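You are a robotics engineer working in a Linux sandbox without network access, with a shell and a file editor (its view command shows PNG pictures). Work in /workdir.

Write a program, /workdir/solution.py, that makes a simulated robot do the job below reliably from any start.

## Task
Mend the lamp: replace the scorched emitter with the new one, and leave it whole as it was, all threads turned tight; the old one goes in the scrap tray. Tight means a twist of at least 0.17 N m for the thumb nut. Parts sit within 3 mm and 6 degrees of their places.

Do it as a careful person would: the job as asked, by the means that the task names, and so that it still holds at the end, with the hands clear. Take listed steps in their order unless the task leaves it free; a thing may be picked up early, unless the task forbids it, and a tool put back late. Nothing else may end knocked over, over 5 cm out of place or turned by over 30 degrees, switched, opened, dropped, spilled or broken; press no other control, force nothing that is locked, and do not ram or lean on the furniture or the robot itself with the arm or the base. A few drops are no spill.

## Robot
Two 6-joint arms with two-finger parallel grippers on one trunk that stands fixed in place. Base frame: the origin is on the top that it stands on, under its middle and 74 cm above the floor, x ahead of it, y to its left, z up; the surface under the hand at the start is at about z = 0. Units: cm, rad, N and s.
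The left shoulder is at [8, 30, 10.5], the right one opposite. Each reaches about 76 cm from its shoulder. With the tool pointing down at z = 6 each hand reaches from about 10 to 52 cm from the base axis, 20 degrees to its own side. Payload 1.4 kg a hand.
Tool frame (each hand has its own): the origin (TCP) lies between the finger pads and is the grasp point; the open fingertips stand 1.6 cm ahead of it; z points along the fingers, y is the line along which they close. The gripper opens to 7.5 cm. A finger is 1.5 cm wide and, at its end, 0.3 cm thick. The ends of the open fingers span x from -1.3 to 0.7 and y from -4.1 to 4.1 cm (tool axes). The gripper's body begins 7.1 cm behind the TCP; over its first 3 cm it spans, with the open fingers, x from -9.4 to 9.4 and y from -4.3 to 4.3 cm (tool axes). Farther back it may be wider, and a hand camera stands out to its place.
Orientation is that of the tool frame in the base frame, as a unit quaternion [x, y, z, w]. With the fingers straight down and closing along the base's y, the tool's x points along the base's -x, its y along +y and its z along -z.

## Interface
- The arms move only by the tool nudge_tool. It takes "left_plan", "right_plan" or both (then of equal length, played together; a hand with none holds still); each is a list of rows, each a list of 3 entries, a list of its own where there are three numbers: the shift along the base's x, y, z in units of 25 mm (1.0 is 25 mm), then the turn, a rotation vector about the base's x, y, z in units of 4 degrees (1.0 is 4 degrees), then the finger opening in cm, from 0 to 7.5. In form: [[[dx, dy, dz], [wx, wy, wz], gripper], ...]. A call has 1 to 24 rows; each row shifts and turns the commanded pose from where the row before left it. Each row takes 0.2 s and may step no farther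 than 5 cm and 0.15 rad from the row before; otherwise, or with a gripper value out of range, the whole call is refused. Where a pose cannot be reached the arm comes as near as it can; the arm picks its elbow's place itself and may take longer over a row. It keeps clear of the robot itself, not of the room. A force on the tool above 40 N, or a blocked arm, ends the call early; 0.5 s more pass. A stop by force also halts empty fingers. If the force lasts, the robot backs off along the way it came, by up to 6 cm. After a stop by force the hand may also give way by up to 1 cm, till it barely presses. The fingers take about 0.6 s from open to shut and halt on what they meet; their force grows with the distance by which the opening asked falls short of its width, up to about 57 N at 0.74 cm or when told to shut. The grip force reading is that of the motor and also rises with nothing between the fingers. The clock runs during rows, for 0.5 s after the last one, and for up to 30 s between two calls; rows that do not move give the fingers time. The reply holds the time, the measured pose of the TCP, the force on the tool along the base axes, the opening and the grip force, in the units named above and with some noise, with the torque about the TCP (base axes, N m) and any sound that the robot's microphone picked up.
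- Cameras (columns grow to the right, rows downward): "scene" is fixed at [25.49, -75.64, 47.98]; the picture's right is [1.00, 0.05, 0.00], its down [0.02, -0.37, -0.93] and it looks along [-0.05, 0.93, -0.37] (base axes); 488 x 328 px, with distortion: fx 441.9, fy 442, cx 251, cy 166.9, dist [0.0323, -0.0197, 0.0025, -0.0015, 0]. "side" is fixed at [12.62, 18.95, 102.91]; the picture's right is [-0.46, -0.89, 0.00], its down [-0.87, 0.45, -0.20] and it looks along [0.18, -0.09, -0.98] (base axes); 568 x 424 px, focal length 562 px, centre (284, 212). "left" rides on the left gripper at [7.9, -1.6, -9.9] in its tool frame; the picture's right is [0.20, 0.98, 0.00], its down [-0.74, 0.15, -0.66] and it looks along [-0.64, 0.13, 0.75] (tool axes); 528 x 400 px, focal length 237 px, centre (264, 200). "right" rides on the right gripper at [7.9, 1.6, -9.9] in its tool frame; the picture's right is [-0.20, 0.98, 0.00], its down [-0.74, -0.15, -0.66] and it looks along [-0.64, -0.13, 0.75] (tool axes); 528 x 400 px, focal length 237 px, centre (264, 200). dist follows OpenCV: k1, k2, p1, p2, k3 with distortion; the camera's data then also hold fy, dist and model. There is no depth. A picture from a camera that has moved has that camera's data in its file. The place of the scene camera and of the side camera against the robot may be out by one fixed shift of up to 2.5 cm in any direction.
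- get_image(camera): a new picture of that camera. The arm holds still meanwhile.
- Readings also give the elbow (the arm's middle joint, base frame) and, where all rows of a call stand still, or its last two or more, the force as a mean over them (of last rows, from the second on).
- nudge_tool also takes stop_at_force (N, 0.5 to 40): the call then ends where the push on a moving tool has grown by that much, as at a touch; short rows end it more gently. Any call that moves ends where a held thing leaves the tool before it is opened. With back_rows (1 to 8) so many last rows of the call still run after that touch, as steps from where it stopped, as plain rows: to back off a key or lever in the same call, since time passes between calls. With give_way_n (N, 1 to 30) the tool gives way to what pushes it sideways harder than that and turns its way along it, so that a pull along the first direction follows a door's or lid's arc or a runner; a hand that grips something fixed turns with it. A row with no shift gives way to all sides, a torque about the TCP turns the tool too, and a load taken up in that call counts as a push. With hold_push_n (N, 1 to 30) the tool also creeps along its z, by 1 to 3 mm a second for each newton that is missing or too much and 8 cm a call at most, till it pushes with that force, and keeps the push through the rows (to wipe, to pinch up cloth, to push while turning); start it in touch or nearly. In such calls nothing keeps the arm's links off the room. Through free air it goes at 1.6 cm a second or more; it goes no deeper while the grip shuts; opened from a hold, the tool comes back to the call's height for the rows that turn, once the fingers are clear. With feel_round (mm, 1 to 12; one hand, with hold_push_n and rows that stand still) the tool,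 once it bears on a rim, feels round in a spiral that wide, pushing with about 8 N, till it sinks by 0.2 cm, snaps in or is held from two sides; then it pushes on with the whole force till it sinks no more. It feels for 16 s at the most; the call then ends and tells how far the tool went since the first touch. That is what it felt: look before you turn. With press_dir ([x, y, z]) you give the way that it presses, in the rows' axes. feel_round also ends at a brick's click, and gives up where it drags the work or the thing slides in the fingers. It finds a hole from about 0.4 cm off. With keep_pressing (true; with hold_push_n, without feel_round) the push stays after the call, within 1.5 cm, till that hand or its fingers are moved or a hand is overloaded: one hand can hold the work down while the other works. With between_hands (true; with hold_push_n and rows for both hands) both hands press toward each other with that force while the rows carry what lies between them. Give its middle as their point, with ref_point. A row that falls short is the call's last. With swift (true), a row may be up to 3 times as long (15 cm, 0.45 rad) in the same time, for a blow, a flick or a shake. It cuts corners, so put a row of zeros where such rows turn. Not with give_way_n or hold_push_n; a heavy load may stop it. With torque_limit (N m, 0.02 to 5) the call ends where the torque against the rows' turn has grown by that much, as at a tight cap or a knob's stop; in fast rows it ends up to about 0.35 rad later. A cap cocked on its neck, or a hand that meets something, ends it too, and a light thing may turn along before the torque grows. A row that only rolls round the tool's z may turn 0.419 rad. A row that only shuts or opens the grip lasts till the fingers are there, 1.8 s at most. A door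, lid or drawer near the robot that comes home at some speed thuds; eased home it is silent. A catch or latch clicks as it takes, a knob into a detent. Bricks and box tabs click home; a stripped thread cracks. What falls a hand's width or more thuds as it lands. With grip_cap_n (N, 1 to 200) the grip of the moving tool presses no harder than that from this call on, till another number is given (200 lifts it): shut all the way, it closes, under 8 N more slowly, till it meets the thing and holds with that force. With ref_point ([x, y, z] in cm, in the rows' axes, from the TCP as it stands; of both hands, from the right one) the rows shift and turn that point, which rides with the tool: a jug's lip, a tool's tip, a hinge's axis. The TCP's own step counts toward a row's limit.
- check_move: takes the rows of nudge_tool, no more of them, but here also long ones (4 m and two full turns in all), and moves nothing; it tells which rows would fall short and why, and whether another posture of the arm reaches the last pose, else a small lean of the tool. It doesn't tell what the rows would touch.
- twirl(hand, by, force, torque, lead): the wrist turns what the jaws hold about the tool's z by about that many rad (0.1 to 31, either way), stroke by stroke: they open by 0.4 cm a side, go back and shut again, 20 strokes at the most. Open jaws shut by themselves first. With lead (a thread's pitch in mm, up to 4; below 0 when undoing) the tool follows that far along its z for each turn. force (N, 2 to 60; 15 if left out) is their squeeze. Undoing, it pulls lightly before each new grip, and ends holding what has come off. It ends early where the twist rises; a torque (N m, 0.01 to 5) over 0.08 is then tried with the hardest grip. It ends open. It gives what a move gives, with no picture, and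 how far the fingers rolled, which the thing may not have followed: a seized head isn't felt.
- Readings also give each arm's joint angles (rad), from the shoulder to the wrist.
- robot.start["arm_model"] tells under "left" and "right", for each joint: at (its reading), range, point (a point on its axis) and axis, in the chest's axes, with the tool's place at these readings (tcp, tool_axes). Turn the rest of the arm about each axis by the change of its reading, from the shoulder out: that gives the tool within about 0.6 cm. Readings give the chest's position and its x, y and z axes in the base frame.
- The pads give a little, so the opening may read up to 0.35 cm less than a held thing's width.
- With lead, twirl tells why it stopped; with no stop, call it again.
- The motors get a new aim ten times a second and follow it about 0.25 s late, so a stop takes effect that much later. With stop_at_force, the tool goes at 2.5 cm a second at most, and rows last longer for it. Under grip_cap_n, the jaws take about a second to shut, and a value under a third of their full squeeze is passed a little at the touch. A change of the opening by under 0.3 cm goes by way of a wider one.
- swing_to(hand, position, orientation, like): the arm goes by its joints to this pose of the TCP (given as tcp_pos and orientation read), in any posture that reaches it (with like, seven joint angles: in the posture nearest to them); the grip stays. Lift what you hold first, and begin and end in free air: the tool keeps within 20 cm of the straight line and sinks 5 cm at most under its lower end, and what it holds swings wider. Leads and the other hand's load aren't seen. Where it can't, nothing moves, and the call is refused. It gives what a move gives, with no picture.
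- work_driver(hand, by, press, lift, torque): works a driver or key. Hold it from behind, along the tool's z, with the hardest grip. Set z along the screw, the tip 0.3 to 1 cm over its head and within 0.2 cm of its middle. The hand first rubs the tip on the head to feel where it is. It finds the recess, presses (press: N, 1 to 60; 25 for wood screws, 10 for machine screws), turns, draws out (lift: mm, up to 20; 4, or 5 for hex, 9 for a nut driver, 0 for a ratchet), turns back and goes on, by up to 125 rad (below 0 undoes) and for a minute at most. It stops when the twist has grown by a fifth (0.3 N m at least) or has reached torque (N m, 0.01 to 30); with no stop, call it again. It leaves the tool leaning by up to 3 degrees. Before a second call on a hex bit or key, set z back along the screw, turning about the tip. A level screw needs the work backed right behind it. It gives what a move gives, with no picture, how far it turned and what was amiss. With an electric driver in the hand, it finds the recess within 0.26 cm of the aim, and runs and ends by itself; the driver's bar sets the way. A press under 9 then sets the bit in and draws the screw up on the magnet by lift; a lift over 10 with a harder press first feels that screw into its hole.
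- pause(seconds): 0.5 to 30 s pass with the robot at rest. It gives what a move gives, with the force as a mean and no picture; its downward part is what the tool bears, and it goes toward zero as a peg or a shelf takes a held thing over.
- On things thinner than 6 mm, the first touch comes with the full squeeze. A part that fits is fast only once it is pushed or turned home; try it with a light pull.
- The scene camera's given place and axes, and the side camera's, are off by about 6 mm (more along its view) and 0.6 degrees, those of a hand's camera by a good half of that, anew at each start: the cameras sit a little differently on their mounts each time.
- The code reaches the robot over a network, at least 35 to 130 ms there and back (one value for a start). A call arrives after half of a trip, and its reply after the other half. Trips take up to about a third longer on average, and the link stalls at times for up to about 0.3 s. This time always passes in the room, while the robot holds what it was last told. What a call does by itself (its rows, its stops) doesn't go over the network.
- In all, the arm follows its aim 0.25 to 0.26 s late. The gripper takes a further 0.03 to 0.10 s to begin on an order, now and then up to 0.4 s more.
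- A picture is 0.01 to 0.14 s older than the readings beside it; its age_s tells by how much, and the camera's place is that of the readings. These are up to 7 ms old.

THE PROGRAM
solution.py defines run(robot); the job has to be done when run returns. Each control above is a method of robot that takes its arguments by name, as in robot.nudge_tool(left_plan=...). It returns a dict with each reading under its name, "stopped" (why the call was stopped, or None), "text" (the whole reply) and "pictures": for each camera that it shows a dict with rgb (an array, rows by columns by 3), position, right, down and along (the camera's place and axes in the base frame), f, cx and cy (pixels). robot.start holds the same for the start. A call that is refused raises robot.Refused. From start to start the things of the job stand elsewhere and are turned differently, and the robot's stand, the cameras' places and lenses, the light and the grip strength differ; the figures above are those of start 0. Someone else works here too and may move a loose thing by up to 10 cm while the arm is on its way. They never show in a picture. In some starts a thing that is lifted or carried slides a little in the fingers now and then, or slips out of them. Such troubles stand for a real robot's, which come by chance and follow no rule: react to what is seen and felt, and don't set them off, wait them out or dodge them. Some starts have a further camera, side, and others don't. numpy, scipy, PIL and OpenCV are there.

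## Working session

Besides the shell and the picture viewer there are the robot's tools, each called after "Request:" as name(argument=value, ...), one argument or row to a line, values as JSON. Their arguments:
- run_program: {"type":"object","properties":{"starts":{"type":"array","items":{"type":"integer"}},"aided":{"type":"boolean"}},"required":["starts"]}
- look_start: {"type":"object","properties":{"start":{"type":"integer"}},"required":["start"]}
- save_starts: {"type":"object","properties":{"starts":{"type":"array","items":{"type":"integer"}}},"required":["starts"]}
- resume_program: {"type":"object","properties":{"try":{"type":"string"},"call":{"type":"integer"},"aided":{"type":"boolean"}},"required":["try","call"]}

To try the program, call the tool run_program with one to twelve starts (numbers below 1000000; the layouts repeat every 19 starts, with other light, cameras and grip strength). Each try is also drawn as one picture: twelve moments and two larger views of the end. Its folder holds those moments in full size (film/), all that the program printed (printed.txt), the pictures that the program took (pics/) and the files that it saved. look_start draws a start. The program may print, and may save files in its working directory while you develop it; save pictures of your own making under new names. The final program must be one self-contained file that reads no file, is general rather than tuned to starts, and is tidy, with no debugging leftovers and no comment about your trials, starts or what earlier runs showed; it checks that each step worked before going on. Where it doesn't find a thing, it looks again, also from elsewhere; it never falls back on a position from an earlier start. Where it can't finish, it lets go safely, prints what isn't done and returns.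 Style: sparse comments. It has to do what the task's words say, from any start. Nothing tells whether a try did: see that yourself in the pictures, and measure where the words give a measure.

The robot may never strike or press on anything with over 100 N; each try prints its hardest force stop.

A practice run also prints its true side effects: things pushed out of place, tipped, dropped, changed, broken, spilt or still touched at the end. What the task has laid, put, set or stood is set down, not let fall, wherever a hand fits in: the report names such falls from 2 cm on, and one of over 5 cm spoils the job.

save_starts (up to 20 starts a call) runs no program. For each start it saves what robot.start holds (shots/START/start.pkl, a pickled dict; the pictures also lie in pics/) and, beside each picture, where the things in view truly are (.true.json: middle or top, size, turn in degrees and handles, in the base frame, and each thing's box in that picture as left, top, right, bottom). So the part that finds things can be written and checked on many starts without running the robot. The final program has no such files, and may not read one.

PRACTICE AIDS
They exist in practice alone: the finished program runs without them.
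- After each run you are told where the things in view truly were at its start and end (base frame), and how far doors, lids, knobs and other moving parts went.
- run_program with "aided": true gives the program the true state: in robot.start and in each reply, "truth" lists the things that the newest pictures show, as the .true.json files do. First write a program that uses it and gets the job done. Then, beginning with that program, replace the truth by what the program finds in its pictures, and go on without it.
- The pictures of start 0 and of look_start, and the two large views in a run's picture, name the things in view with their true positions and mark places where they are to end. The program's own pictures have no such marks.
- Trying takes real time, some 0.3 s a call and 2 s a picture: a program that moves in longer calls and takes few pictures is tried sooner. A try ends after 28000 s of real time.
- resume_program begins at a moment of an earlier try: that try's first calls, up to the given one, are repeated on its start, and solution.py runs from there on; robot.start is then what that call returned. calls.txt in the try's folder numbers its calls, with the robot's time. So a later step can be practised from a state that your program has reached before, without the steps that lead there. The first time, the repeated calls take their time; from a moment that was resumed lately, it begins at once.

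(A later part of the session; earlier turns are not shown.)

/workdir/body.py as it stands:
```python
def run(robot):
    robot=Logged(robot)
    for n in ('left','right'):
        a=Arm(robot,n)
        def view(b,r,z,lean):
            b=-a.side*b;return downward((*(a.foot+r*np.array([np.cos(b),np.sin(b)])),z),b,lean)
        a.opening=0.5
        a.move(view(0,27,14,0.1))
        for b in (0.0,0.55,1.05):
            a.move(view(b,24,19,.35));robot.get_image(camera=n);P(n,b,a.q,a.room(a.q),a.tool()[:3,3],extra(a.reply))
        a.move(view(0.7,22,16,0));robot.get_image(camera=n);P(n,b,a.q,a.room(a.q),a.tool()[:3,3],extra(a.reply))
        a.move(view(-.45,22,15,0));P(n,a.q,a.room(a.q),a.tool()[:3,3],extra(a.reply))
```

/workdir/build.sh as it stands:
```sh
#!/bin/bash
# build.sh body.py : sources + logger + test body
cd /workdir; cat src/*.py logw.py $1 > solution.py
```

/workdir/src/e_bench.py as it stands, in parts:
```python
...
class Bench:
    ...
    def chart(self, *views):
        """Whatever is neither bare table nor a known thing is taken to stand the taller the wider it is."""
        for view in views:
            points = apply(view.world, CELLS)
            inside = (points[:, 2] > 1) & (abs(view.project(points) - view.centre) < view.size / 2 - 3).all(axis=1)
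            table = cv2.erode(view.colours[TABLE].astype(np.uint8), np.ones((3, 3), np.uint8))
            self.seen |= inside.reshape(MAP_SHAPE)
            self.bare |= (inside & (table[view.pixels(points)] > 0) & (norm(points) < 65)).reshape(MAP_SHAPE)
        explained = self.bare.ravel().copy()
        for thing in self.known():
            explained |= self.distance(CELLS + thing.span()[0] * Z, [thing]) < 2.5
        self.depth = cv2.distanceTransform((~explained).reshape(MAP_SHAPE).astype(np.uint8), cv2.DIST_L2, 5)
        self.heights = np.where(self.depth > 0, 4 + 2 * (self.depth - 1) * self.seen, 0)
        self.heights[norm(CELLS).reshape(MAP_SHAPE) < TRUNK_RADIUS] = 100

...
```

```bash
            square = np.arctan2(np.cross(down, -R[:, 2]) @ y, -down @ R[:, 2])
            along = unit(np.cross(y, R[:, 2])) if abs(y @ R[:, 2]) < 0.5 else R[:, 1]
            for roll in np.r_[np.clip(square, -0.95, 0.95), np.arange(-0.9, 0.91, 0.06)]:
                z = rot(roll * y) @ down
                tool = pose(apply(T, waist), np.c_[np.cross(y, z), y, z]) @ pose((-0.1, 0, -1.1))
                sunk = tool[2, 3] + min(tool[2, :3] @ (x, 0, TIP) for x in FINGER_CUTS[0][1:3]) - apply(T, waist)[2] + waist[2]
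                turn = abs(wrap(heading_of(tool) - self.hand.bearing(T[:3, 3])))
                habit = part.grip is not None and part.model is not NUT and y @ R @ part.grip[:3, 1] > 0.9
                for shift, rise in itertools.product(shifts, (0.22, 0.45, 0.8)):
                    yield (cost + angle_between(z, -R[:, 2]) + 0.4 * rise + 0.1 * abs(shift) + 0.02 * turn ** 2 - 0.1 * habit,
                           pose(shift * along + (rise - sunk) * Z) @ tool, width)

    def above(self, part, T, height=1.0):
        """T drawn back between the fingers' faces till their tips are that high over the part."""
        y = T[:3, 1]
        way = unit(Z - y * y[2])
        return pose(way * (part.span()[1] + height - apply(T, TIP * Z)[2]) / way[2]) @ T

    def choose_grip(self, part):
        hand = self.hand
        for cost, T, width in sorted(self.grips(part), key=lambda grip: grip[0]):
            for opening in (width + 1.4, width + 0.7):
                if hand.slack(T, opening, part) < 0:
                    continue
                hover = self.above(part, T)
                way_in = [pose(p, T[:3, :3]) for p in np.linspace(T[:3, 3], hover[:3, 3], 4)[1:]] + [raised(hover, h) for h in (1.5, 3)]
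                if all(hand.slack(S, opening, part) > 0 for S in way_in) and hand.reaches(T, way_in[-1]):
                    LOG('grip', part.name, round(cost, 2), round(opening - width, 1), T[:3, 3], round(heading_of(T), 2), round(np.pi - tilt_of(T), 2))
                    return inv(part.pose) @ T, width, opening
        raise Trouble(f'the {part.name} cannot be gripped where it lies')

    def pick(self, part):
        hand, planned = self.hand, None
        if part.lost:
            self.find(part)
        for attempt in range(16):
            fresh = planned is None or norm(twist_of(inv(planned) @ part.pose) * (1, 1, 1, 6, 6, 6)) > 0.8
            if fresh:
                planned, (grip, width, opening) = part.pose, self.choose_grip(part)
            hover = self.above(part, part.pose @ grip)
            miss = twist_of(pose(-TIP * Z) @ inv(hand.tool()) @ hover @ pose(TIP * Z))
            if norm(miss[:3]) > 1.2 or norm(miss[3:]) > 0.15 or hand.opening != opening:
                hand.travel(hover, opening)
            elif norm(miss[:2]) > 0.15 + 0.02 * attempt or norm(miss[3:]) > 0.035 + 0.004 * attempt or attempt == 0:
                hand.correct(hover, TIP * Z, 0.3, 1.3 * DEG)
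            else:
                hand.move(part.pose @ grip, pace=0.6)
                if self.close_on(part, grip, width):
                    return
                continue
            self.sight(part, twins=fresh)
        raise Trouble(f'the {part.name} could not be gripped')

    def close_on(self, part, grip, width):
        hand, expected = self.hand, part.middle()
        back = self.above(part, hand.tool(), 2)
        view = hand.look()
        fit = self.bench.track(part, view)
        if fit and norm(part.middle() - expected) < 0.6:
            hand.anchor(view, part.pose, fit)
            LOG('at', twist_of(inv(part.pose @ grip) @ hand.tool()) / (1, 1, 1, DEG, DEG, DEG))
            if abs((part.pose @ grip)[2, 3] - hand.tool()[2, 3]) > 0.13:
                hand.correct(part.pose @ grip, TIP * Z, 0.1)
            hand.fingers(max(width - 0.9, 0))
            LOG('closed', hand.gap, width)
            if abs(hand.gap - width + 0.1) < 0.3:
                hand.held, part.grip, part.mirages = part, inv(part.pose) @ hand.tool(), []
                return True
            hand.fingers(width + 1.2)
        hand.move(back, pace=1)
        self.sight(part, twins=True)
        return False

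    def lift(self, height):
        self.hand.move(raised(self.hand.tool(), height), pace=0.5)

    def let_go(self):
        hand, part = self.hand, self.hand.held
        hand.send([hand.q])
        hand.held = None
        opening = next((hand.gap + more for more in (1.3, 0.9) if hand.slack(raised(hand.tool(), 0.5), hand.gap + more, part) > 0), hand.gap + 0.6)
        hand.move(self.above(part, hand.tool(), 1.8), opening=opening, pace=0.8)

    def held_squarely(self):
        part = self.hand.held
        tips = apply(part.grip, TIP * Z)
        if part.model is NUT:
            return tilt_of(part.grip) > np.pi - 0.15 and norm(tips[:2]) < 0.55 and 0 < tips[2] < 1.1
        return tilt_of(part.grip) > np.pi - 0.25 and abs(part.grip[0, 1]) > 0.9 and tips[2] > 0

    # ------------------------------------------------------------ setting down

    def attitudes(self, any_side):
        """(cost, the tool's turn at heading zero) with which the held part comes to rest, the more upright the cheaper."""
        part = self.hand.held
        grip = part.grip
        if part.model is NUT:
            grip = flat(0, 0, 0, -np.arctan2(grip[1, 1], grip[0, 1])) @ grip
        for up, (lean, leeway) in itertools.product((Z, X, -X, Y, -Y, -Z), ((0, 0), (0, 0.09), (0, 0.18), (0, 0.3), (0, 0.45), (0.25, 0.3), (0.45, 0.5))):
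            R = downward((0, 0, 0), 0, lean)[:3, :3]
            turn = swing(R @ grip[:3, :3].T @ up, Z)
            if up[2] or leeway < 0.2:
                yield (0 if any_side else 20) * (1 - up[2]) + 6 * leeway + norm(turn), rot(unit(turn) * max(norm(turn) - leeway, 0)) @ R

    def over(self, spot, R):
        """The tool's pose with that turn at which the held part touches down, its middle over the spot."""
        part = self.hand.held
        T = pose(R=R) @ inv(part.grip)
        return pose(spot - np.r_[apply(T, part.model.middle)[:2], apply(T, part.model.outline)[:, 2].min()], R)

    def choose_landing(self, spots, costs, any_side):
        hand, bench, part = self.hand, self.bench, self.hand.held
        fingers, options = gripper_points(hand.gap + 1.4), []
        points = np.vstack([fingers, apply(inv(part.grip), part.model.outline)])
        for cost, R in self.attitudes(any_side):
            if (apply(self.over(np.zeros(3), R), fingers)[:, 2] + 0.1 > np.minimum(0.1 * (TIP - fingers[:, 2]), 0.6)).all():
                for i, turn in itertools.product(np.argsort(costs)[:80], np.linspace(-1.8, 1.8, 9)):
                    heading = hand.bearing(spots[i]) + turn
                    options.append((cost + costs[i] + 0.1 * turn ** 2 + 0.3 * abs(wrap(heading - heading_of(hand.tool()))), i, heading, R))
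        for _, i, heading, R in sorted(options, key=lambda option: option[0]):
            T = self.over(spots[i], rot(heading * Z) @ R)
            if bench.clearance(apply(raised(T, 1.0), points), part).min() > 0.85 and hand.reaches(raised(T, -1), raised(T, 5)):
                if hand.slack(raised(T, 0.3), hand.gap + 1.4, part) > 0:
                    return spots[i], T[:3, :3]
        raise Trouble(f'there is no room for the {part.name}')

    def touch_down(self, T):
        hand = self.hand
        for depth in (0.5, 1.0, 1.6):
            hand.move(raised(T, -depth), pace=0.5)
            LOG('down', round(hand.tool()[2, 3] - T[2, 3], 2), depth)
            if hand.tool()[2, 3] > T[2, 3] - depth + 0.25:
                break
        self.let_go()

    def set_aside(self):
        """Sets the held part down on a roomy spot of the table."""
        hand, bench, part = self.hand, self.bench, self.hand.held
        for _ in range(4):
            free = cv2.distanceTransform((bench.bare & (bench.heights == 0)).astype(np.uint8), cv2.DIST_L2, 5).ravel()
            room = np.minimum(free, bench.distance(CELLS + 0.5 * Z, bench.known(part))) - part.model.radius
            radius = norm(CELLS[:, :2] - hand.foot)
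            costs = 0.1 * norm(CELLS[:, :2] - part.middle()[:2]) + (abs(radius - 28) / 8) ** 2 + 0.8 * np.maximum(5 - room, 0)
            good = (room > 1.5) & (radius < 45)
            spot, R = self.choose_landing(CELLS[good], costs[good], False)
            LOG('aside', part.name, spot)
            hand.travel(raised(self.over(spot, R), 3))
            view = hand.look()
            around = CELLS[norm(CELLS - spot) < part.model.radius + 1]
            points = apply(view.world, around)
            taken = view.open_to_view(points, bench.others(view)) & ~view.colours[TABLE][view.pixels(points)]
            LOG('taken', taken.sum(), len(taken))
            if taken.sum() < 3 + 0.1 * len(around):
                self.touch_down(self.over(spot, R))
                self.sight(part, twins=True)
                return
            bench.bare[bench.cells(around[taken])] = False
            bench.chart()
        raise Trouble(f'there is no room for the {part.name}')

    def in_tray(self, part):
        return (abs(apply(inv(self.bench.tray.pose), part.middle())) < (4.5, 6.0, 2.9)).all()

    def discard(self, part):
        hand, tray = self.hand, self.bench.tray
        if not hand.held:
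            self.pick(part)
            self.lift(1.5)
        inside, landing = grid(np.linspace(-1.6, 1.6, 5), np.linspace(-3, 3, 7)) + 0.4 * Z, None
        for _ in range(8):
            if tray.lost:
                self.find(tray)
            if landing is None:
                spot, R = self.choose_landing(apply(tray.pose, inside), 0.3 * norm(inside), True)
                landing = apply(inv(tray.pose), spot)
            T, before = self.over(apply(tray.pose, landing), R), tray.pose
            hand.travel(raised(T, 4.2))
            if not self.sight(tray) or norm(twist_of(inv(before) @ tray.pose) * (1, 1, 1, 6, 6, 6)) > 1:
                landing = None
                continue
            T = self.over(apply(tray.pose, landing), R)
            hand.move(raised(T, 3), raised(T, 1.5), pace=0.8)
            self.touch_down(T)
            self.sight(part)
            if self.in_tray(part):
                return
            break
        raise Trouble(f'the {part.name} is not in the scrap tray')

    # ------------------------------------------------------------ fitting parts

    def take_squarely(self, part):
        """Picks the part up, by way of the table as often as it takes to turn it upright."""
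        for _ in range(5):
            if not self.hand.held:
                self.pick(part)
                self.lift(1.5)
            self.hand.look()
            LOG('held', apply(part.grip, TIP * Z), round(180 - tilt_of(part.grip) / DEG, 1))
            if self.held_squarely():
                return
            self.set_aside()
        raise Trouble(f'the {part.name} could not be gripped squarely')

    def miss(self, part, seat):
        """The held part's shift and turn from its seat, as a new picture shows them."""
        self.hand.look_at_lamp()
        if part.model is NUT:
            spin = flat(0, 0, 0, yaw_of(inv(seat) @ part.pose))
            part.grip, part.pose = spin @ part.grip, part.pose @ inv(spin)
        miss = twist_of(inv(seat) @ part.pose)
        LOG('miss', miss / (1, 1, 1, DEG, DEG, DEG))
        if not self.held_squarely() and miss[2] > 0.3:
            raise Trouble(f'the {part.name} slid in the fingers')
        return miss

    def thread(self, part, seat, tips):
        """Brings the held part's holes onto the pins or studs, which stand that high over the seat. Returns the seat as turned."""
        hand = self.hand
        turns = np.arange(0, 2 * np.pi, np.pi / 12 if part.model is NUT else np.pi)
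        wanted = STROKE if part.model is NUT else 0

        def cost(T):
            tool = T @ inv(part.grip)
            turn = abs(wrap(heading_of(tool) - hand.bearing(T[:3, 3]) - wanted))
            return turn + 10 * (not hand.reaches(tool, raised(tool, 3))) - (part.model is FRAME and np.allclose(T, seat))
        seat = min((seat @ flat(0, 0, 0, turn) for turn in turns), key=cost)
        hand.travel(raised(seat, STUD_TOP + 1.2 - seat[2, 3]) @ part.grip)
        miss = self.miss(part, seat)
        for _ in range(4):
            for height, slack in ((tips + 0.8, 0.3), (tips + 0.25, 0.04)):
                for attempt in range(14):
                    off = norm(miss[:2]) + 0.7 * part.model.radius * abs(miss[5])
                    if off < slack + 0.003 * attempt and abs(miss[2] - height) < max(slack, 0.12) and norm(miss[3:5]) < 2 * DEG:
                        break
                    goal = raised(seat, height) @ part.grip
                    if abs(miss[2] - height) > 1:
                        hand.move(goal, pace=0.7)
                    else:
                        hand.correct(goal, inv(part.grip)[:3, 3], 0.11, 1.5 * DEG)
                    miss = self.miss(part, seat)
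            # The shoulder alone lowers the hand with the least swerve.
            hand.hop(-0.55 / hand.jacobian(hand.q)[1][2, 1] * np.eye(6)[1])
            miss = self.miss(part, seat)
            if part.model is NUT:
                return seat
            if miss[2] < tips + 0.1 and norm(miss[:2]) < 0.25:
                hand.move(raised(hand.tool(), -miss[2] - 0.3), pace=0.4)
                miss = self.miss(part, seat)
                if miss[2] < 0.25:
                    return seat
            self.lift(tips + 0.8 - miss[2])
            miss = self.miss(part, seat)
        raise Trouble(f'the {part.name} does not go onto its seat')

    def seated(self, part, height):
        """Looks whether the part sits in the middle of the lamp at that height."""
        view = self.hand.look_at_lamp()
        others = self.bench.others(view, part)
        seat = self.bench.lamp.pose @ flat(0, 0, height)
        fit = view.locate(part.model, view.world @ seat, springs(0.3, 0.05), others)
        miss = twist_of(inv(view.world @ seat) @ fit.T)
        LOG('seated', part.name, miss / (1, 1, 1, DEG, DEG, DEG))
        part.lost = self.bench.judge(part, view, fit, others) is None or norm(miss[:3]) > 0.3 or norm(miss[3:]) > 5 * DEG
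        part.pose = seat @ flat(miss[0], miss[1], 0, miss[5])
        return not part.lost

    def fit(self, part, height, tips):
        self.take_squarely(part)
        self.thread(part, self.bench.lamp.pose @ flat(0, 0, height), tips - height)
        self.let_go()
        if not self.seated(part, height):
            raise Trouble(f'the {part.name} is not on its seat')

    def clear_away(self, part):
        """Gets the part off the lamp and onto the table."""
        if not self.hand.held:
            if part.lost:
                self.find(part)
            if part.span()[1] < 4.5:
                return
            self.pick(part)
            self.lift(2.5)
        self.set_aside()
EOF
cat > src/h_nuts.py <<'EOF'


# ---------------------------------------------------------------- the thumb nuts

STROKE, LEAD = 1.7, 0.1 / (2 * np.pi)  # a stroke turns the hand from -STROKE to STROKE; cm per rad
THREAD = 0.6  # a nut comes off this high over its seat
NUT_GRIP = downward((0.1, 0, 1.87), 0)
NUT_OPEN, NUT_SHUT = 3.7, 1.5
TIGHT = 0.38  # N m beyond the friction, well over the 0.17 asked for


class Stud:
    """Turns a nut on one stud. Heights count from the nut's seat, angles from the middle of a stroke."""

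    def __init__(self, worker, nut):
        self.worker, self.hand, self.bench, self.nut = worker, worker.hand, worker.bench, nut
        self.seat = flat(*nut.pose[:3, 3], self.hand.bearing(nut.pose[:3, 3]))
        self.engaged, self.height, self.angle = True, 0.0, 0.0
        self.friction = []

    def place(self, angle, height=None):
        return self.seat @ flat(0, 0, self.height if height is None else height, angle)

    def measure(self):
        view, nut = self.hand.look_at_lamp(), self.nut
        others = self.bench.others(view, nut)
        fit = view.locate(NUT, view.world @ self.place(0), springs((0.01, 0.01, 0.2), 0.002), others, 10)
        if self.bench.judge(nut, view, fit, others) is None:
            self.engaged, nut.lost = self.height < THREAD - 0.15, self.height >= THREAD - 0.15
            raise Trouble('a thumb nut is not on its stud')
        height = (inv(view.world @ self.seat) @ fit.T)[2, 3]
        LOG('nut', round(self.height, 3), round(height, 3), twist_of(inv(self.place(self.angle) @ NUT_GRIP) @ self.hand.tool()) / (1, 1, 1, DEG, DEG, DEG))
        self.height += (height - self.height) * (0.4 if abs(height - self.height) < 0.08 else 0.8)
        nut.pose = self.place(0)

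    def line_up(self, over=0.0):
        for attempt in range(5):
            self.measure()
            goal = raised(self.place(self.angle), over) @ NUT_GRIP
            miss = twist_of(pose(-Z) @ inv(self.hand.tool()) @ goal @ pose(Z))
            size = max(norm(miss[:3]) / 0.18, norm(miss[3:5]) / (1.5 * DEG))
            if size > 1:
                self.hand.correct(goal, Z)
            if size < 2:
                return
        raise Trouble('the hand does not come to the thumb nut')

    def approach(self, angle):
        self.angle = angle
        self.hand.travel(raised(self.place(angle), 2.2) @ NUT_GRIP, NUT_OPEN)
        self.line_up(2.2)
        self.hand.move(self.place(angle) @ NUT_GRIP, pace=0.6)

    def leave(self):
        self.hand.send([self.hand.q])
        self.hand.move(raised(self.hand.tool(), 3.2), opening=NUT_OPEN, pace=1)

    def turn(self, angle, opening=None, grip=NUT_GRIP, press=0.0):
        """Swings the hand round the stud, with the nut unless the fingers are open. Returns the twist against the turn."""
        hand, path, q = self.hand, [], self.hand.q
        height = self.height + (0 if opening == NUT_OPEN else LEAD * (angle - self.angle))
        n = 1 + int(abs(angle - self.angle) / (0.3 if opening == NUT_OPEN else 0.25))
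        for at, level in np.linspace((self.angle, self.height), (angle, height), n + 1)[1:]:
            q = hand.solve(self.place(at, level - press) @ grip, q)
            if q is None:
                raise Trouble('a thumb nut is out of reach')
            path.append(q)
        reply = hand.follow(path, opening=opening, swift=True)
        twist = -np.sign(angle - self.angle) * reply[hand.name + '_torque'][2]
        LOG('turn', round(angle, 2), 'twist', twist, 'gap', hand.gap, reply[hand.name + '_force'])
        self.angle, self.height = angle, height
        return twist

    def comes_off(self):
        """Pulls lightly at the gripped nut, and ends holding it if it is free."""
        hand, nut = self.hand, self.nut
        q, before = hand.q, hand.tool()
        if not hand.held:
            hand.held, nut.grip = nut, inv(self.place(self.angle)) @ before
        self.engaged = False
        self.worker.lift(1.2)
        rise = hand.tool()[2, 3] - before[2, 3]
        LOG('pull', round(rise, 2), hand.reply[hand.name + '_force'])
        if rise < 0.7:
            self.engaged, hand.held, nut.pose = True, None, self.place(0)
            hand.send([q])
        return not self.engaged

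    def undo(self):
        if self.engaged:
            self.approach(-STROKE)
            for _ in range(20):
                self.line_up()
                self.turn(STROKE, NUT_SHUT)
                if self.height > THREAD - 0.06 and self.comes_off():
                    break
                self.turn(-STROKE, NUT_OPEN)
            else:
                raise Trouble('a thumb nut does not come off')
        self.worker.clear_away(self.nut)

    def start(self):
        """Sets the nut on the stud and turns it till the thread holds it."""
        for _ in range(3):
            if self.engaged:
                return
            self.worker.take_squarely(self.nut)
            seat = self.worker.thread(self.nut, self.place(0, THREAD), STUD_TOP - NUT_FOOT - THREAD)
            self.angle, self.height = yaw_of(inv(self.seat) @ seat), THREAD
            self.turn(-STROKE, grip=self.nut.grip, press=0.15)
            self.comes_off()
        if not self.engaged:
            raise Trouble('a thumb nut does not take its thread')

    def run_down(self):
        """Screws the nut on till it is just short of the frame, which would tip under one nut alone."""
        if self.engaged:
            self.approach(STROKE)
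        else:
            self.start()
            self.turn(STROKE, NUT_OPEN)
        for _ in range(20):
            self.line_up()
            left = (self.height - 0.04) / LEAD
            if left < 0.5:
                return self.leave()
            twist = self.turn(STROKE - min(left, 2 * STROKE), NUT_SHUT)
            self.friction.append(twist)
            if left < 2 * STROKE or twist > np.median(self.friction) + 0.25:
                return self.leave()
            self.turn(STROKE, NUT_OPEN)
        raise Trouble('a thumb nut does not run down')

    def tighten(self, wanted):
        """Turns in ever smaller steps till the twist is reached or the fingers slip. Returns the angle that it took."""
        friction, turned = np.clip(np.median(self.friction or [0.1]), 0.03, 0.2), 0.0
        self.approach(0.9)
        for _ in range(8):
            self.line_up()
            self.hand.fingers(NUT_SHUT)
            twist = peak = 0.0
            while self.angle > -STROKE + 0.3:
                by = np.clip((wanted - twist) / 1.2, 0.07, min(0.3, 0.07 + turned))
                twist, turned = self.turn(self.angle - by) - friction, turned + by
                peak = max(peak, twist)
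                if twist >= wanted or (peak > 0.3 and twist < peak - 0.1):
                    self.leave()
                    return turned
            self.hand.send([self.hand.q])
            self.turn(0.9, NUT_OPEN)
        raise Trouble('a thumb nut does not get tight')


# ---------------------------------------------------------------- the job

def tighten_evenly(studs):
    for stud in studs[::-1]:
        stud.tighten(TIGHT / 2)
    for i in range(8):
        if studs[1 - i % 2].tighten(TIGHT) < 0.3 and i > 0:
            return
    raise Trouble('the thumb nuts do not stay tight')


def persist(worker, action, tries=8):
    for attempt in range(tries):
        try:
            if attempt:
                worker.back_off()
            return action()
        except Trouble as trouble:
            LOG('TROUBLE', trouble)
            if attempt == tries - 1:
                raise


def run(robot):
    bench = Bench()
    hand, view, fit = choose_hand([Hand(robot, name, bench) for name in ('right', 'left')])
    worker = Worker(hand)
    worker.survey(view, fit)
    studs = [Stud(worker, nut) for nut in bench.nuts]
    steps = [('take off the first thumb nut', studs[0].undo),
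             ('take off the second thumb nut', studs[1].undo),
             ('lift off the window frame', lambda: worker.clear_away(bench.frame)),
             ('put the scorched emitter in the scrap tray', lambda: worker.discard(bench.old)),
             ('fit the new emitter', lambda: worker.fit(bench.new, SINK_TOP, PIN_TOP)),
             ('put the window frame back', lambda: worker.fit(bench.frame, FRAME_FOOT, STUD_TOP)),
             ('screw on the first thumb nut', studs[0].run_down),
             ('screw on the second thumb nut', studs[1].run_down),
             ('tighten the thumb nuts', lambda: tighten_evenly(studs))]
    for name, action in steps:
        LOG('STEP', name)
        persist(worker, action)
    hand.travel(hand.post(0, 22, 15), 7.5)
    LOG('DONE')
EOF
python3 - <<'EOF'
p='/workdir/src/g_job.py';s=open(p).read()
s=s.replace('''    def let_go(self):''','''    def back_off(self):
        """After a mishap: frees the fingers of anything that they are not meant to hold, and rises."""
        hand = self.hand
        if not hand.held and hand.gap > hand.opening + 0.2:
            hand.fingers(min(hand.gap + 1.2, 7.5))
        self.lift(np.clip(13 - hand.tool()[2, 3], 0, 3))

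    def let_go(self):''')
open(p,'w').write(s)
EOF
cat > logw.py <<'EOF'

class Logged:
    n=0;t=0
    def __init__(s,r):
        s._r=r;s.start=r.start;s.Refused=r.Refused;s.f=open('log.pkl','wb');s._w('start',{},r.start)
    def _w(s,n,k,o):
        import pickle
        o=dict(o);o['pictures']={c:{**p,'rgb':cv2.imencode('.png',p['rgb'])[1].tobytes()} for c,p in o.get('pictures',{}).items()}
        o['state']=_state()
        pickle.dump((n,k,o),s.f);s.f.flush()
    def __getattr__(s,n):
        def f(**k):
            o=getattr(s._r,n)(**k);s._w(n,k,o);Logged.n+=1;Logged.t=o.get('time_s',Logged.t)
            if n!='get_image' and extra(o)[1:]: LOG('SAYS',extra(o)[1:])
            if Logged.t>LIMIT: raise SystemError('too long')
            return o
        return f
_out=[];_hands=[];LIMIT=2500
def _state():
    if not _hands: return None
    b=_hands[0].bench
    return dict(things=[(t.pose,t.grip,t.lost) for t in b.things],hands={h.name:(h.mount,h.usual_bias,h.bias,b.things.index(h.held) if h.held else None,h.opening) for h in _hands},bare=np.packbits(b.bare),seen=np.packbits(b.seen))
def P(*x):
    if not _out: _out.append(open('out.txt','w'));np.set_printoptions(precision=2,suppress=True,linewidth=200,legacy='1.25')
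    print(*x,file=_out[0],flush=True)
def LOG(*x): P(Logged.n,round(Logged.t),*x)
def extra(o): return [l for l in o['text'].split('\n') if not l.startswith(('left_','right_','chest','left joints','right joints'))]
_init=Hand.__init__
def _init2(s,*a):
    _init(s,*a);_hands.append(s)
Hand.__init__=_init2
_run=run
def run(robot):
    import traceback,time
    try: _run(Logged(robot))
    except Exception: P(traceback.format_exc());print('FAILED',traceback.format_exc()[-150:])
    P('cpu',time.process_time())
EOF
sed -i "1a def LOG(*x):\n    if VERB[0]: print(*x)\nVERB=[0]" dev.py
cat > z11.py <<'EOF'
from dev import *
import time,summ
class R2(Fake):
    pass
for s in (100,104,107,108,109,111,112,116,117):
  th={t['name']:t for t in summ.truth(s)};c=th['window frame']['centre']
  V=views(f'runs/022_start{s}',['left' if c[1]>0 else 'right']);b=Bench();h=Hand(Fake(load(f'runs/022_start{s}')[0][2]),V[0][1].name,b)
  vs=[mk() for i,a,mk in V];S=[(v.q,f) for v in vs for f in [find_lamp(v,h.foot)] if f]
  S=[(q,f) for q,f in S if abs(yaw_of(h.forward(q)@inv(h.mount)@f.T))<1]
  lamp=h.calibrate(S,flat(*c[:2]))
  for v in vs: v.world=h.mount@inv(h.forward(v.q+h.bias))
  for t,p in zip([b.lamp,b.old,b.frame]+b.nuts,[flat(0,0),flat(0,0,5),flat(0,0,6.2),flat(0,3.4,7.2),flat(0,-3.4,7.2)]): t.pose,t.lost=lamp@p,False
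  b.chart(*vs);print(s,lamp[:2,3],th['scrap tray']['centre'],th['scrap tray']['yaw'],th['new emitter']['centre'],(th['new emitter']['yaw']-90)%180)
  for t in (b.tray,b.new):
    o=''
    for v in vs:
      t0=time.time();f=b.spot(t,v)
      o+=f' | {t.pose[:3,3].round(1)} {yaw_of(t.pose)/DEG%180:.0f} {tilt_of(t.pose)/DEG:.0f} s{f.support:.2f} c{v.likeness(t.model,f.T)[0]:.2f} {time.time()-t0:.1f}s' if f else f' | - {time.time()-t0:.1f}s'
    print('   ',o)
EOF
python3 z11.py
```

```text
100 [28.673 -5.378] [32.8, -22.8, 1.5] -99.0 [18.1, -2.8, 0.6] 52.0
     | [ 32.8 -22.6   0. ] 80 0 s0.76 c1.00 1.0s | [ 32.7 -22.6   0. ] 80 0 s0.84 c0.94 0.9s | [ 32.6 -22.7   0. ] 80 0 s0.77 c0.94 0.7s | [ 32.6 -22.9   0. ] 80 0 s0.79 c0.92 0.7s
     | - 0.7s | - 0.8s | [18.  -2.4 -0. ] 51 0 s0.77 c0.68 1.0s | [17.9 -2.6 -0. ] 51 0 s0.81 c0.69 1.0s
104 [28.392 -5.236] [24.3, -24.6, 1.5] -6.0 [40.6, -4.9, 0.6] 5.0
     | - 0.7s | [ 22.3 -22.5   0. ] 81 0 s0.56 c1.00 0.7s | - 0.7s | [ 23.5 -24.6   0. ] 172 0 s0.71 c0.99 0.7s
     | [40.5 -4.9 -0. ] 4 0 s0.79 c0.81 0.9s | [40.3 -4.9 -0. ] 94 0 s0.47 c0.66 1.0s | [40.4 -4.9 -0. ] 94 0 s0.46 c0.71 0.8s | - 0.7s
107 [28.286 -6.206] [29.8, -34.5, 1.5] -90.0 [20.5, 9.3, 0.6] 62.0
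     | [ 28.6 -35.    0. ] 88 0 s0.82 c0.98 0.7s | [ 28.6 -35.2   0. ] 89 0 s0.75 c1.00 0.7s | - 0.0s | [ 28.7 -35.4   0. ] 89 0 s0.68 c0.99 0.7s
     | - 0.0s | [20.4  8.9 -0. ] 146 0 s0.40 c0.73 1.0s | [20.4  9.  -0. ] 62 0 s0.58 c0.69 1.0s | - 1.0s
108 [35.184 19.723] [34.8, -9.5, 1.5] -90.0 [39.5, 4.0, 0.6] 15.0
     | - 0.8s | [36.5 -9.7  0. ] 91 0 s0.83 c0.86 0.9s | [36.5 -9.5  0. ] 90 0 s0.79 c0.87 0.8s | [36.3 -9.5  0. ] 90 0 s0.80 c0.87 0.9s
     | [41.   4.2 -0. ] 15 0 s0.78 c0.78 1.1s | [41.3  4.2 -0. ] 104 0 s0.46 c0.66 1.0s | [41.2  4.3 -0. ] 103 0 s0.48 c0.65 1.0s | - 1.0s
109 [33.971 19.213] [31.7, -7.3, 1.5] -170.0 [21.7, 15.6, 0.6] 156.0
     | - 0.0s | [31.8 -7.8  0. ] 10 0 s0.80 c0.86 0.7s | [32.1 -7.8  0.5] 11 0 s0.73 c0.84 0.6s | [31.9 -7.7  0. ] 10 0 s0.79 c0.86 0.7s
     | - 0.7s | - 0.7s | - 0.7s | [21.9 15.5  0.5] 156 0 s0.71 c0.90 0.8s
111 [28.307 -5.316] [34.5, -24.7, 1.5] -162.0 [35.4, -3.4, 0.6] 73.0
     | [ 33.9 -24.6   0. ] 17 0 s0.77 c0.98 0.6s | [ 34.  -24.5   0. ] 17 0 s0.77 c0.95 0.6s | [ 33.9 -24.5   0. ] 18 0 s0.67 c0.81 0.6s | [ 33.8 -24.8   0. ] 17 0 s0.71 c0.91 0.6s
     | - 0.6s | - 0.6s | - 0.6s | - 0.6s
112 [35.181 19.971] [34.8, -9.5, 1.5] -90.0 [42.2, 15.2, 0.6] 85.0
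     | - 0.0s | [36.5 -9.2  0. ] 91 0 s0.73 c0.84 0.8s | [36.8 -9.4  0. ] 91 0 s0.72 c0.84 0.8s | [36.6 -9.3  0. ] 91 0 s0.76 c0.84 0.8s
     | - 0.9s | - 0.9s | - 0.8s | - 0.9s
116 [29.73  -6.168] [35.4, -24.6, 1.5] -7.0 [29.1, 5.1, 0.6] 70.0
     | [ 36.2 -25.3   0. ] 171 0 s0.79 c0.98 0.6s | [ 36.1 -25.3   0. ] 172 0 s0.84 c0.96 0.6s | [ 36.2 -25.4   0. ] 172 0 s0.84 c1.00 0.6s | [ 36.  -25.8   0. ] 172 0 s0.82 c0.97 0.6s
     | - 0.0s | - 0.7s | - 0.7s | [30.2  4.2 -0. ] 69 0 s0.58 c0.55 0.7s
117 [28.941 -5.586] [36.3, -19.2, 1.5] 24.0 [13.8, -13.4, 0.6] 140.0
     | [ 36.3 -19.3   0. ] 24 0 s0.79 c0.97 0.7s | [ 36.3 -19.3   0. ] 23 0 s0.85 c0.99 0.7s | [ 36.3 -19.3   0. ] 24 0 s0.72 c0.93 0.6s | [ 36.3 -19.7   0. ] 23 0 s0.82 c0.98 0.5s
     | - 0.0s | - 0.5s | - 0.6s | - 0.6s/workdir/src/e_bench.py:61: RuntimeWarning: overflow encountered in multiply
  self.heights = np.where(self.depth > 0, 4 + 2 * (self.depth - 1) * self.seen, 0)
/workdir/src/e_bench.py:61: RuntimeWarning: invalid value encountered in multiply
  self.heights = np.where(self.depth > 0, 4 + 2 * (self.depth - 1) * self.seen, 0)
```

```bash
cd /workdir && sed -i 's/cv2.DIST_L2, 5)\n        self.heights/X/; s/self.depth = cv2.distanceTransform((~explained).reshape(MAP_SHAPE).astype(np.uint8), cv2.DIST_L2, 5)/self.depth = cv2.distanceTransform((~explained).reshape(MAP_SHAPE).astype(np.uint8), cv2.DIST_L2, 5).clip(0, 50)/' src/e_bench.py && ./build.sh /dev/null && wc solution.py
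```

```text
 1687  9480 81712 solution.py
```

Request:
run_program(
  starts=[100,106,108,111],
)

```text
start 100: the program ran to its end; ended at 194 s after 102 calls; force stops 3, the hardest at 46 N; side effects: lamp window is still touched; lamp nut0 is still touched; picture: runs/023_start100/film.png
truly, at the start (base frame, cm): new emitter middle [18.1, -2.8, 0.6], turned 142.0 degrees; window frame middle [28.8, -5.5, 6.7], turned -90.0 degrees; thumb nut middle [28.8, -2.1, 7.9], turned -90.0 degrees; thumb nut middle [28.8, -8.9, 7.9], turned -90.0 degrees; scorched emitter middle [28.8, -5.5, 5.6], turned -90.0 degrees; lamp scrap top [32.8, -22.8, 0.4], turned -99.0 degrees; scrap tray middle [32.8, -22.8, 1.5], turned -99.0 degrees; leaflet middle [57.0, -7.2, 13.3], turned -77.0 degrees; dosing tip middle [35.8, -60.3, 2.6], turned -90.0 degrees; check valve middle [25.8, -59.5, 1.5], turned -90.0 degrees; dosing tip middle [35.8, -64.5, 2.6], turned -90.0 degrees; tip board middle [35.8, -64.5, 0.9], turned -90.0 degrees; check valve middle [26.4, -64.5, 1.5], turned -90.0 degrees; check valve middle [25.8, -69.5, 1.5], turned -90.0 degrees
truly, at the end (base frame, cm): new emitter middle [18.1, -2.8, 0.6], turned 142.0 degrees; window frame middle [28.8, -5.5, 6.7], turned -90.0 degrees; thumb nut middle [28.8, -2.1, 8.4], turned -147.0 degrees; thumb nut middle [28.8, -8.9, 7.9], turned -90.0 degrees; scorched emitter middle [28.8, -5.5, 5.6], turned -90.0 degrees; lamp scrap top [32.8, -22.8, 0.4], turned -99.0 degrees; scrap tray middle [32.8, -22.8, 1.5], turned -99.0 degrees; leaflet middle [57.0, -7.2, 13.3], turned -77.0 degrees
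FAILED row 9 (right hand): the force on the tool passed its limit at 46 N (the readings are from after the stop); the commanded pose is now the measured one

start 106: the program ran to its end; ended at 888 s after 494 calls; force stops 0; side effects: none; picture: runs/023_start106/film.png
truly, at the start (base frame, cm): new emitter middle [39.0, 28.8, 0.6], turned 58.0 degrees; window frame middle [33.8, 19.5, 6.7], turned -90.0 degrees; thumb nut middle [33.8, 22.9, 7.9], turned -90.0 degrees; thumb nut middle [33.8, 16.1, 7.9], turned -90.0 degrees; scorched emitter middle [33.8, 19.5, 5.6], turned -90.0 degrees; lamp scrap top [34.8, -9.5, 0.4], turned -90.0 degrees; dosing tip middle [40.8, -35.3, 2.6], turned -90.0 degrees; dosing tip middle [40.8, -39.5, 2.6], turned -90.0 degrees; check valve middle [30.8, -34.5, 1.5], turned -90.0 degrees; tip board middle [40.8, -39.5, 0.9], turned -90.0 degrees; check valve middle [31.4, -39.5, 1.5], turned -90.0 degrees; dosing tip middle [40.8, -43.7, 2.6], turned -90.0 degrees; check valve middle [30.8, -44.5, 1.5], turned -90.0 degrees; scrap tray middle [34.8, -9.5, 1.5], turned -90.0 degrees; leaflet middle [64.6, 17.8, 13.3], turned -82.0 degrees; leaflet middle [62.7, -62.5, 13.3], turned -90.0 degrees
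truly, at the end (base frame, cm): new emitter middle [33.8, 19.5, 5.6], turned -90.0 degrees; window frame middle [33.8, 19.6, 6.7], turned -90.0 degrees; thumb nut middle [33.8, 22.9, 7.9], turned 92.0 degrees; thumb nut middle [33.8, 16.1, 7.9], turned 87.0 degrees; scorched emitter middle [33.4, -9.2, 1.0], turned -159.0 degrees; check valve middle [31.4, -39.5, 1.5], turned -90.0 degrees; check valve middle [30.8, -44.5, 1.5], turned -90.0 degrees; check valve middle [30.8, -34.5, 1.5], turned -90.0 degrees; dosing tip middle [40.8, -43.7, 2.6], turned -90.0 degrees; dosing tip middle [40.8, -35.3, 2.6], turned -90.0 degrees; tip board middle [40.8, -39.5, 0.9], turned -90.0 degrees; scrap tray middle [34.8, -9.5, 1.5], turned -90.0 degrees; leaflet middle [64.6, 17.8, 13.3], turned -82.0 degrees; leaflet middle [62.7, -62.5, 13.3], turned -90.0 degrees

start 108: the program ran to its end; ended at 17 s after 8 calls; force stops 0; side effects: none; picture: runs/023_start108/film.png
truly, at the start (base frame, cm): new emitter middle [39.5, 4.0, 0.6], turned 105.0 degrees; window frame middle [33.8, 19.5, 6.7], turned -90.0 degrees; thumb nut middle [33.8, 22.9, 7.9], turned -90.0 degrees; thumb nut middle [33.8, 16.1, 7.9], turned -90.0 degrees; scorched emitter middle [33.8, 19.5, 5.6], turned -90.0 degrees; lamp scrap top [34.8, -9.5, 0.4], turned -90.0 degrees; dosing tip middle [40.8, -35.3, 2.6], turned -90.0 degrees; dosing tip middle [40.8, -39.5, 2.6], turned -90.0 degrees; check valve middle [30.8, -34.5, 1.5], turned -90.0 degrees; leaflet middle [55.8, 28.7, 13.3], turned -89.0 degrees; tip board middle [40.8, -39.5, 0.9], turned -90.0 degrees; check valve middle [31.4, -39.5, 1.5], turned -90.0 degrees; dosing tip middle [40.8, -43.7, 2.6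], turned -90.0 degrees; check valve middle [30.8, -44.5, 1.5], turned -90.0 degrees; scrap tray middle [34.8, -9.5, 1.5], turned -90.0 degrees; leaflet middle [62.7, -62.5, 13.3], turned -90.0 degrees
truly, at the end (base frame, cm): new emitter middle [39.5, 4.0, 0.6], turned 105.0 degrees; window frame middle [33.8, 19.5, 6.7], turned -90.0 degrees; thumb nut middle [33.8, 22.9, 7.9], turned -90.0 degrees; thumb nut middle [33.8, 16.1, 7.9], turned -90.0 degrees; scorched emitter middle [33.8, 19.5, 5.6], turned -90.0 degrees; lamp scrap top [34.8, -9.5, 0.4], turned -90.0 degrees; dosing tip middle [40.8, -35.3, 2.6], turned -90.0 degrees; dosing tip middle [40.8, -39.5, 2.6], turned -90.0 degrees; tip board middle [40.8, -39.5, 0.9], turned -90.0 degrees; dosing tip middle [40.8, -43.7, 2.6], turned -90.0 degrees; check valve middle [30.8, -34.5, 1.5], turned -90.0 degrees; check valve middle [31.4, -39.5, 1.5], turned -90.0 degrees; check valve middle [30.8, -44.5, 1.5], turned -90.0 degrees; scrap tray middle [34.8, -9.5, 1.5], turned -90.0 degrees; leaflet middle [55.8, 28.7, 13.3], turned -89.0 degrees; leaflet middle [62.7, -62.5, 13.3], turned -90.0 degrees
FAILED ^^^^^^^^^^^^^^^^^^^^^^
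  File "solution.py", line 734, in move
    raise Trouble('a pose is out of reach')
<run_path>.Trouble: a pose is out of reach

start 111: the program ran to its end; ended at 175 s after 102 calls; force stops 0; side effects: none; picture: runs/023_start111/film.png
truly, at the start (base frame, cm): new emitter middle [35.4, -3.4, 0.6], turned -17.0 degrees; window frame middle [28.8, -5.5, 6.7], turned -90.0 degrees; thumb nut middle [28.8, -2.1, 7.9], turned -90.0 degrees; thumb nut middle [28.8, -8.9, 7.9], turned -90.0 degrees; scorched emitter middle [28.8, -5.5, 5.6], turned -90.0 degrees; lamp scrap top [34.5, -24.7, 0.4], turned -162.0 degrees; scrap tray middle [34.5, -24.7, 1.5], turned -162.0 degrees; leaflet middle [58.6, -0.4, 13.3], turned -103.0 degrees; check valve middle [25.8, -59.5, 1.5], turned -90.0 degrees; tip board middle [35.8, -64.5, 0.9], turned -90.0 degrees; check valve middle [26.4, -64.5, 1.5], turned -90.0 degrees; check valve middle [25.8, -69.5, 1.5], turned -90.0 degrees
truly, at the end (base frame, cm): new emitter middle [35.4, -3.4, 0.6], turned -17.0 degrees; window frame middle [28.8, -5.5, 6.7], turned -90.0 degrees; thumb nut middle [28.8, -2.1, 8.4], turned 20.0 degrees; thumb nut middle [28.8, -8.9, 7.9], turned -90.0 degrees; scorched emitter middle [28.8, -5.5, 5.6], turned -90.0 degrees; lamp scrap top [34.5, -24.7, 0.4], turned -162.0 degrees; scrap tray middle [34.5, -24.7, 1.5], turned -162.0 degrees; leaflet middle [58.6, -0.4, 13.3], turned -103.0 degrees
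FAILED ^^
  File "solution.py", line 1484, in measure
    raise Trouble('a thumb nut is not on its stud')
<run_path>.Trouble: a thumb nut is not on its stud
```

```bash
cd /workdir; for d in runs/023*; do echo == $d; grep -E "STEP|TROUBLE|DONE|SAYS|FOUND|cpu" $d/out.txt | cut -c1-160 | head -30; tail -5 $d/out.txt | cut -c1-200; done
```

```text
== runs/023_start100
24 41 STEP take off the first thumb nut
28 50 TROUBLE a thumb nut is not on its stud
33 55 TROUBLE a thumb nut is not on its stud
41 65 TROUBLE a thumb nut is not on its stud
46 71 TROUBLE a thumb nut is not on its stud
84 158 TROUBLE a thumb nut is not on its stud
86 161 FOUND thumb nut [28.67 -1.96  7.75] 117 0
95 181 SAYS ['stops so far: 1, the hardest at 44 N', 'stopped in row 11 (right hand): the force on the tool passed its limit at 44 N (the readings are from afte
96 182 SAYS ['stops so far: 1, the hardest at 44 N']
96 182 TROUBLE stopped in row 11 (right hand): the force on the tool passed its limit at 44 N (the readings are from after the stop); the commanded pose is now 
97 184 SAYS ['stops so far: 1, the hardest at 44 N']
98 187 SAYS ['stops so far: 2, the hardest at 44 N', 'stopped in row 10 (right hand): the force on the tool passed its limit at 43 N (the readings are from afte
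99 188 SAYS ['stops so far: 2, the hardest at 44 N']
99 188 TROUBLE stopped in row 10 (right hand): the force on the tool passed its limit at 43 N (the readings are from after the stop); the commanded pose is now 
100 190 SAYS ['stops so far: 2, the hardest at 44 N']
101 193 SAYS ['stops so far: 3, the hardest at 46 N', 'stopped in row 9 (right hand): the force on the tool passed its limit at 46 N (the readings are from afte
102 194 SAYS ['stops so far: 3, the hardest at 46 N']
102 194 TROUBLE stopped in row 9 (right hand): the force on the tool passed its limit at 46 N (the readings are from after the stop); the commanded pose is now 
cpu 18.558731479
  File "solution.py", line 952, in send
    raise Trouble(reply['stopped'])
<run_path>.Trouble: stopped in row 9 (right hand): the force on the tool passed its limit at 46 N (the readings are from after the stop); the commanded pose is now the measured one

cpu 18.558731479
== runs/023_start106
27 51 STEP take off the first thumb nut
95 200 STEP take off the second thumb nut
157 342 STEP lift off the window frame
170 364 STEP put the scorched emitter in the scrap tray
184 387 STEP fit the new emitter
215 429 STEP put the window frame back
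241 461 STEP screw on the first thumb nut
249 476 SAYS ['stopped in row 6 (left hand): the held thing left the tool; the commanded pose is now the measured one']
250 477 TROUBLE the thumb nut slipped out
252 479 FOUND thumb nut [31.73 35.17  0.  ] 67 0
324 614 STEP screw on the second thumb nut
420 786 STEP tighten the thumb nuts
494 888 DONE
cpu 53.571997219
489 879 judge thumb nut True 0.66 0.95 1.0 28 [33.38 16.46  7.27] 0
489 879 nut 0.135 0.071 [-0.05  0.15 -0.01 -0.27 -0.34 -0.23]
491 882 turn 0.83 twist 0.53 gap 2.27 [-4.0, 0.6, -1.3]
494 888 DONE
cpu 53.571997219
== runs/023_start108
1 3 SAYS ['head pan, tilt: [0.304, 0.967]']
2 6 SAYS ['head pan, tilt: [0.304, 0.967]']
3 8 SAYS ['head pan, tilt: [0.304, 0.967]']
5 14 SAYS ['head pan, tilt: [0.304, 0.967]']
7 17 SAYS ['head pan, tilt: [0.304, 0.967]']
cpu 4.506890381
  File "solution.py", line 734, in move
    raise Trouble('a pose is out of reach')
<run_path>.Trouble: a pose is out of reach

cpu 4.506890381
== runs/023_start111
24 40 STEP take off the first thumb nut
28 47 TROUBLE a thumb nut is not on its stud
33 52 TROUBLE a thumb nut is not on its stud
51 88 TROUBLE a thumb nut is not on its stud
61 105 TROUBLE a thumb nut is not on its stud
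75 132 TROUBLE a thumb nut is not on its stud
89 159 TROUBLE a thumb nut is not on its stud
97 168 TROUBLE a thumb nut is not on its stud
102 175 TROUBLE a thumb nut is not on its stud
cpu 14.056813892
  File "solution.py", line 1484, in measure
    raise Trouble('a thumb nut is not on its stud')
<run_path>.Trouble: a thumb nut is not on its stud

cpu 14.056813892
```

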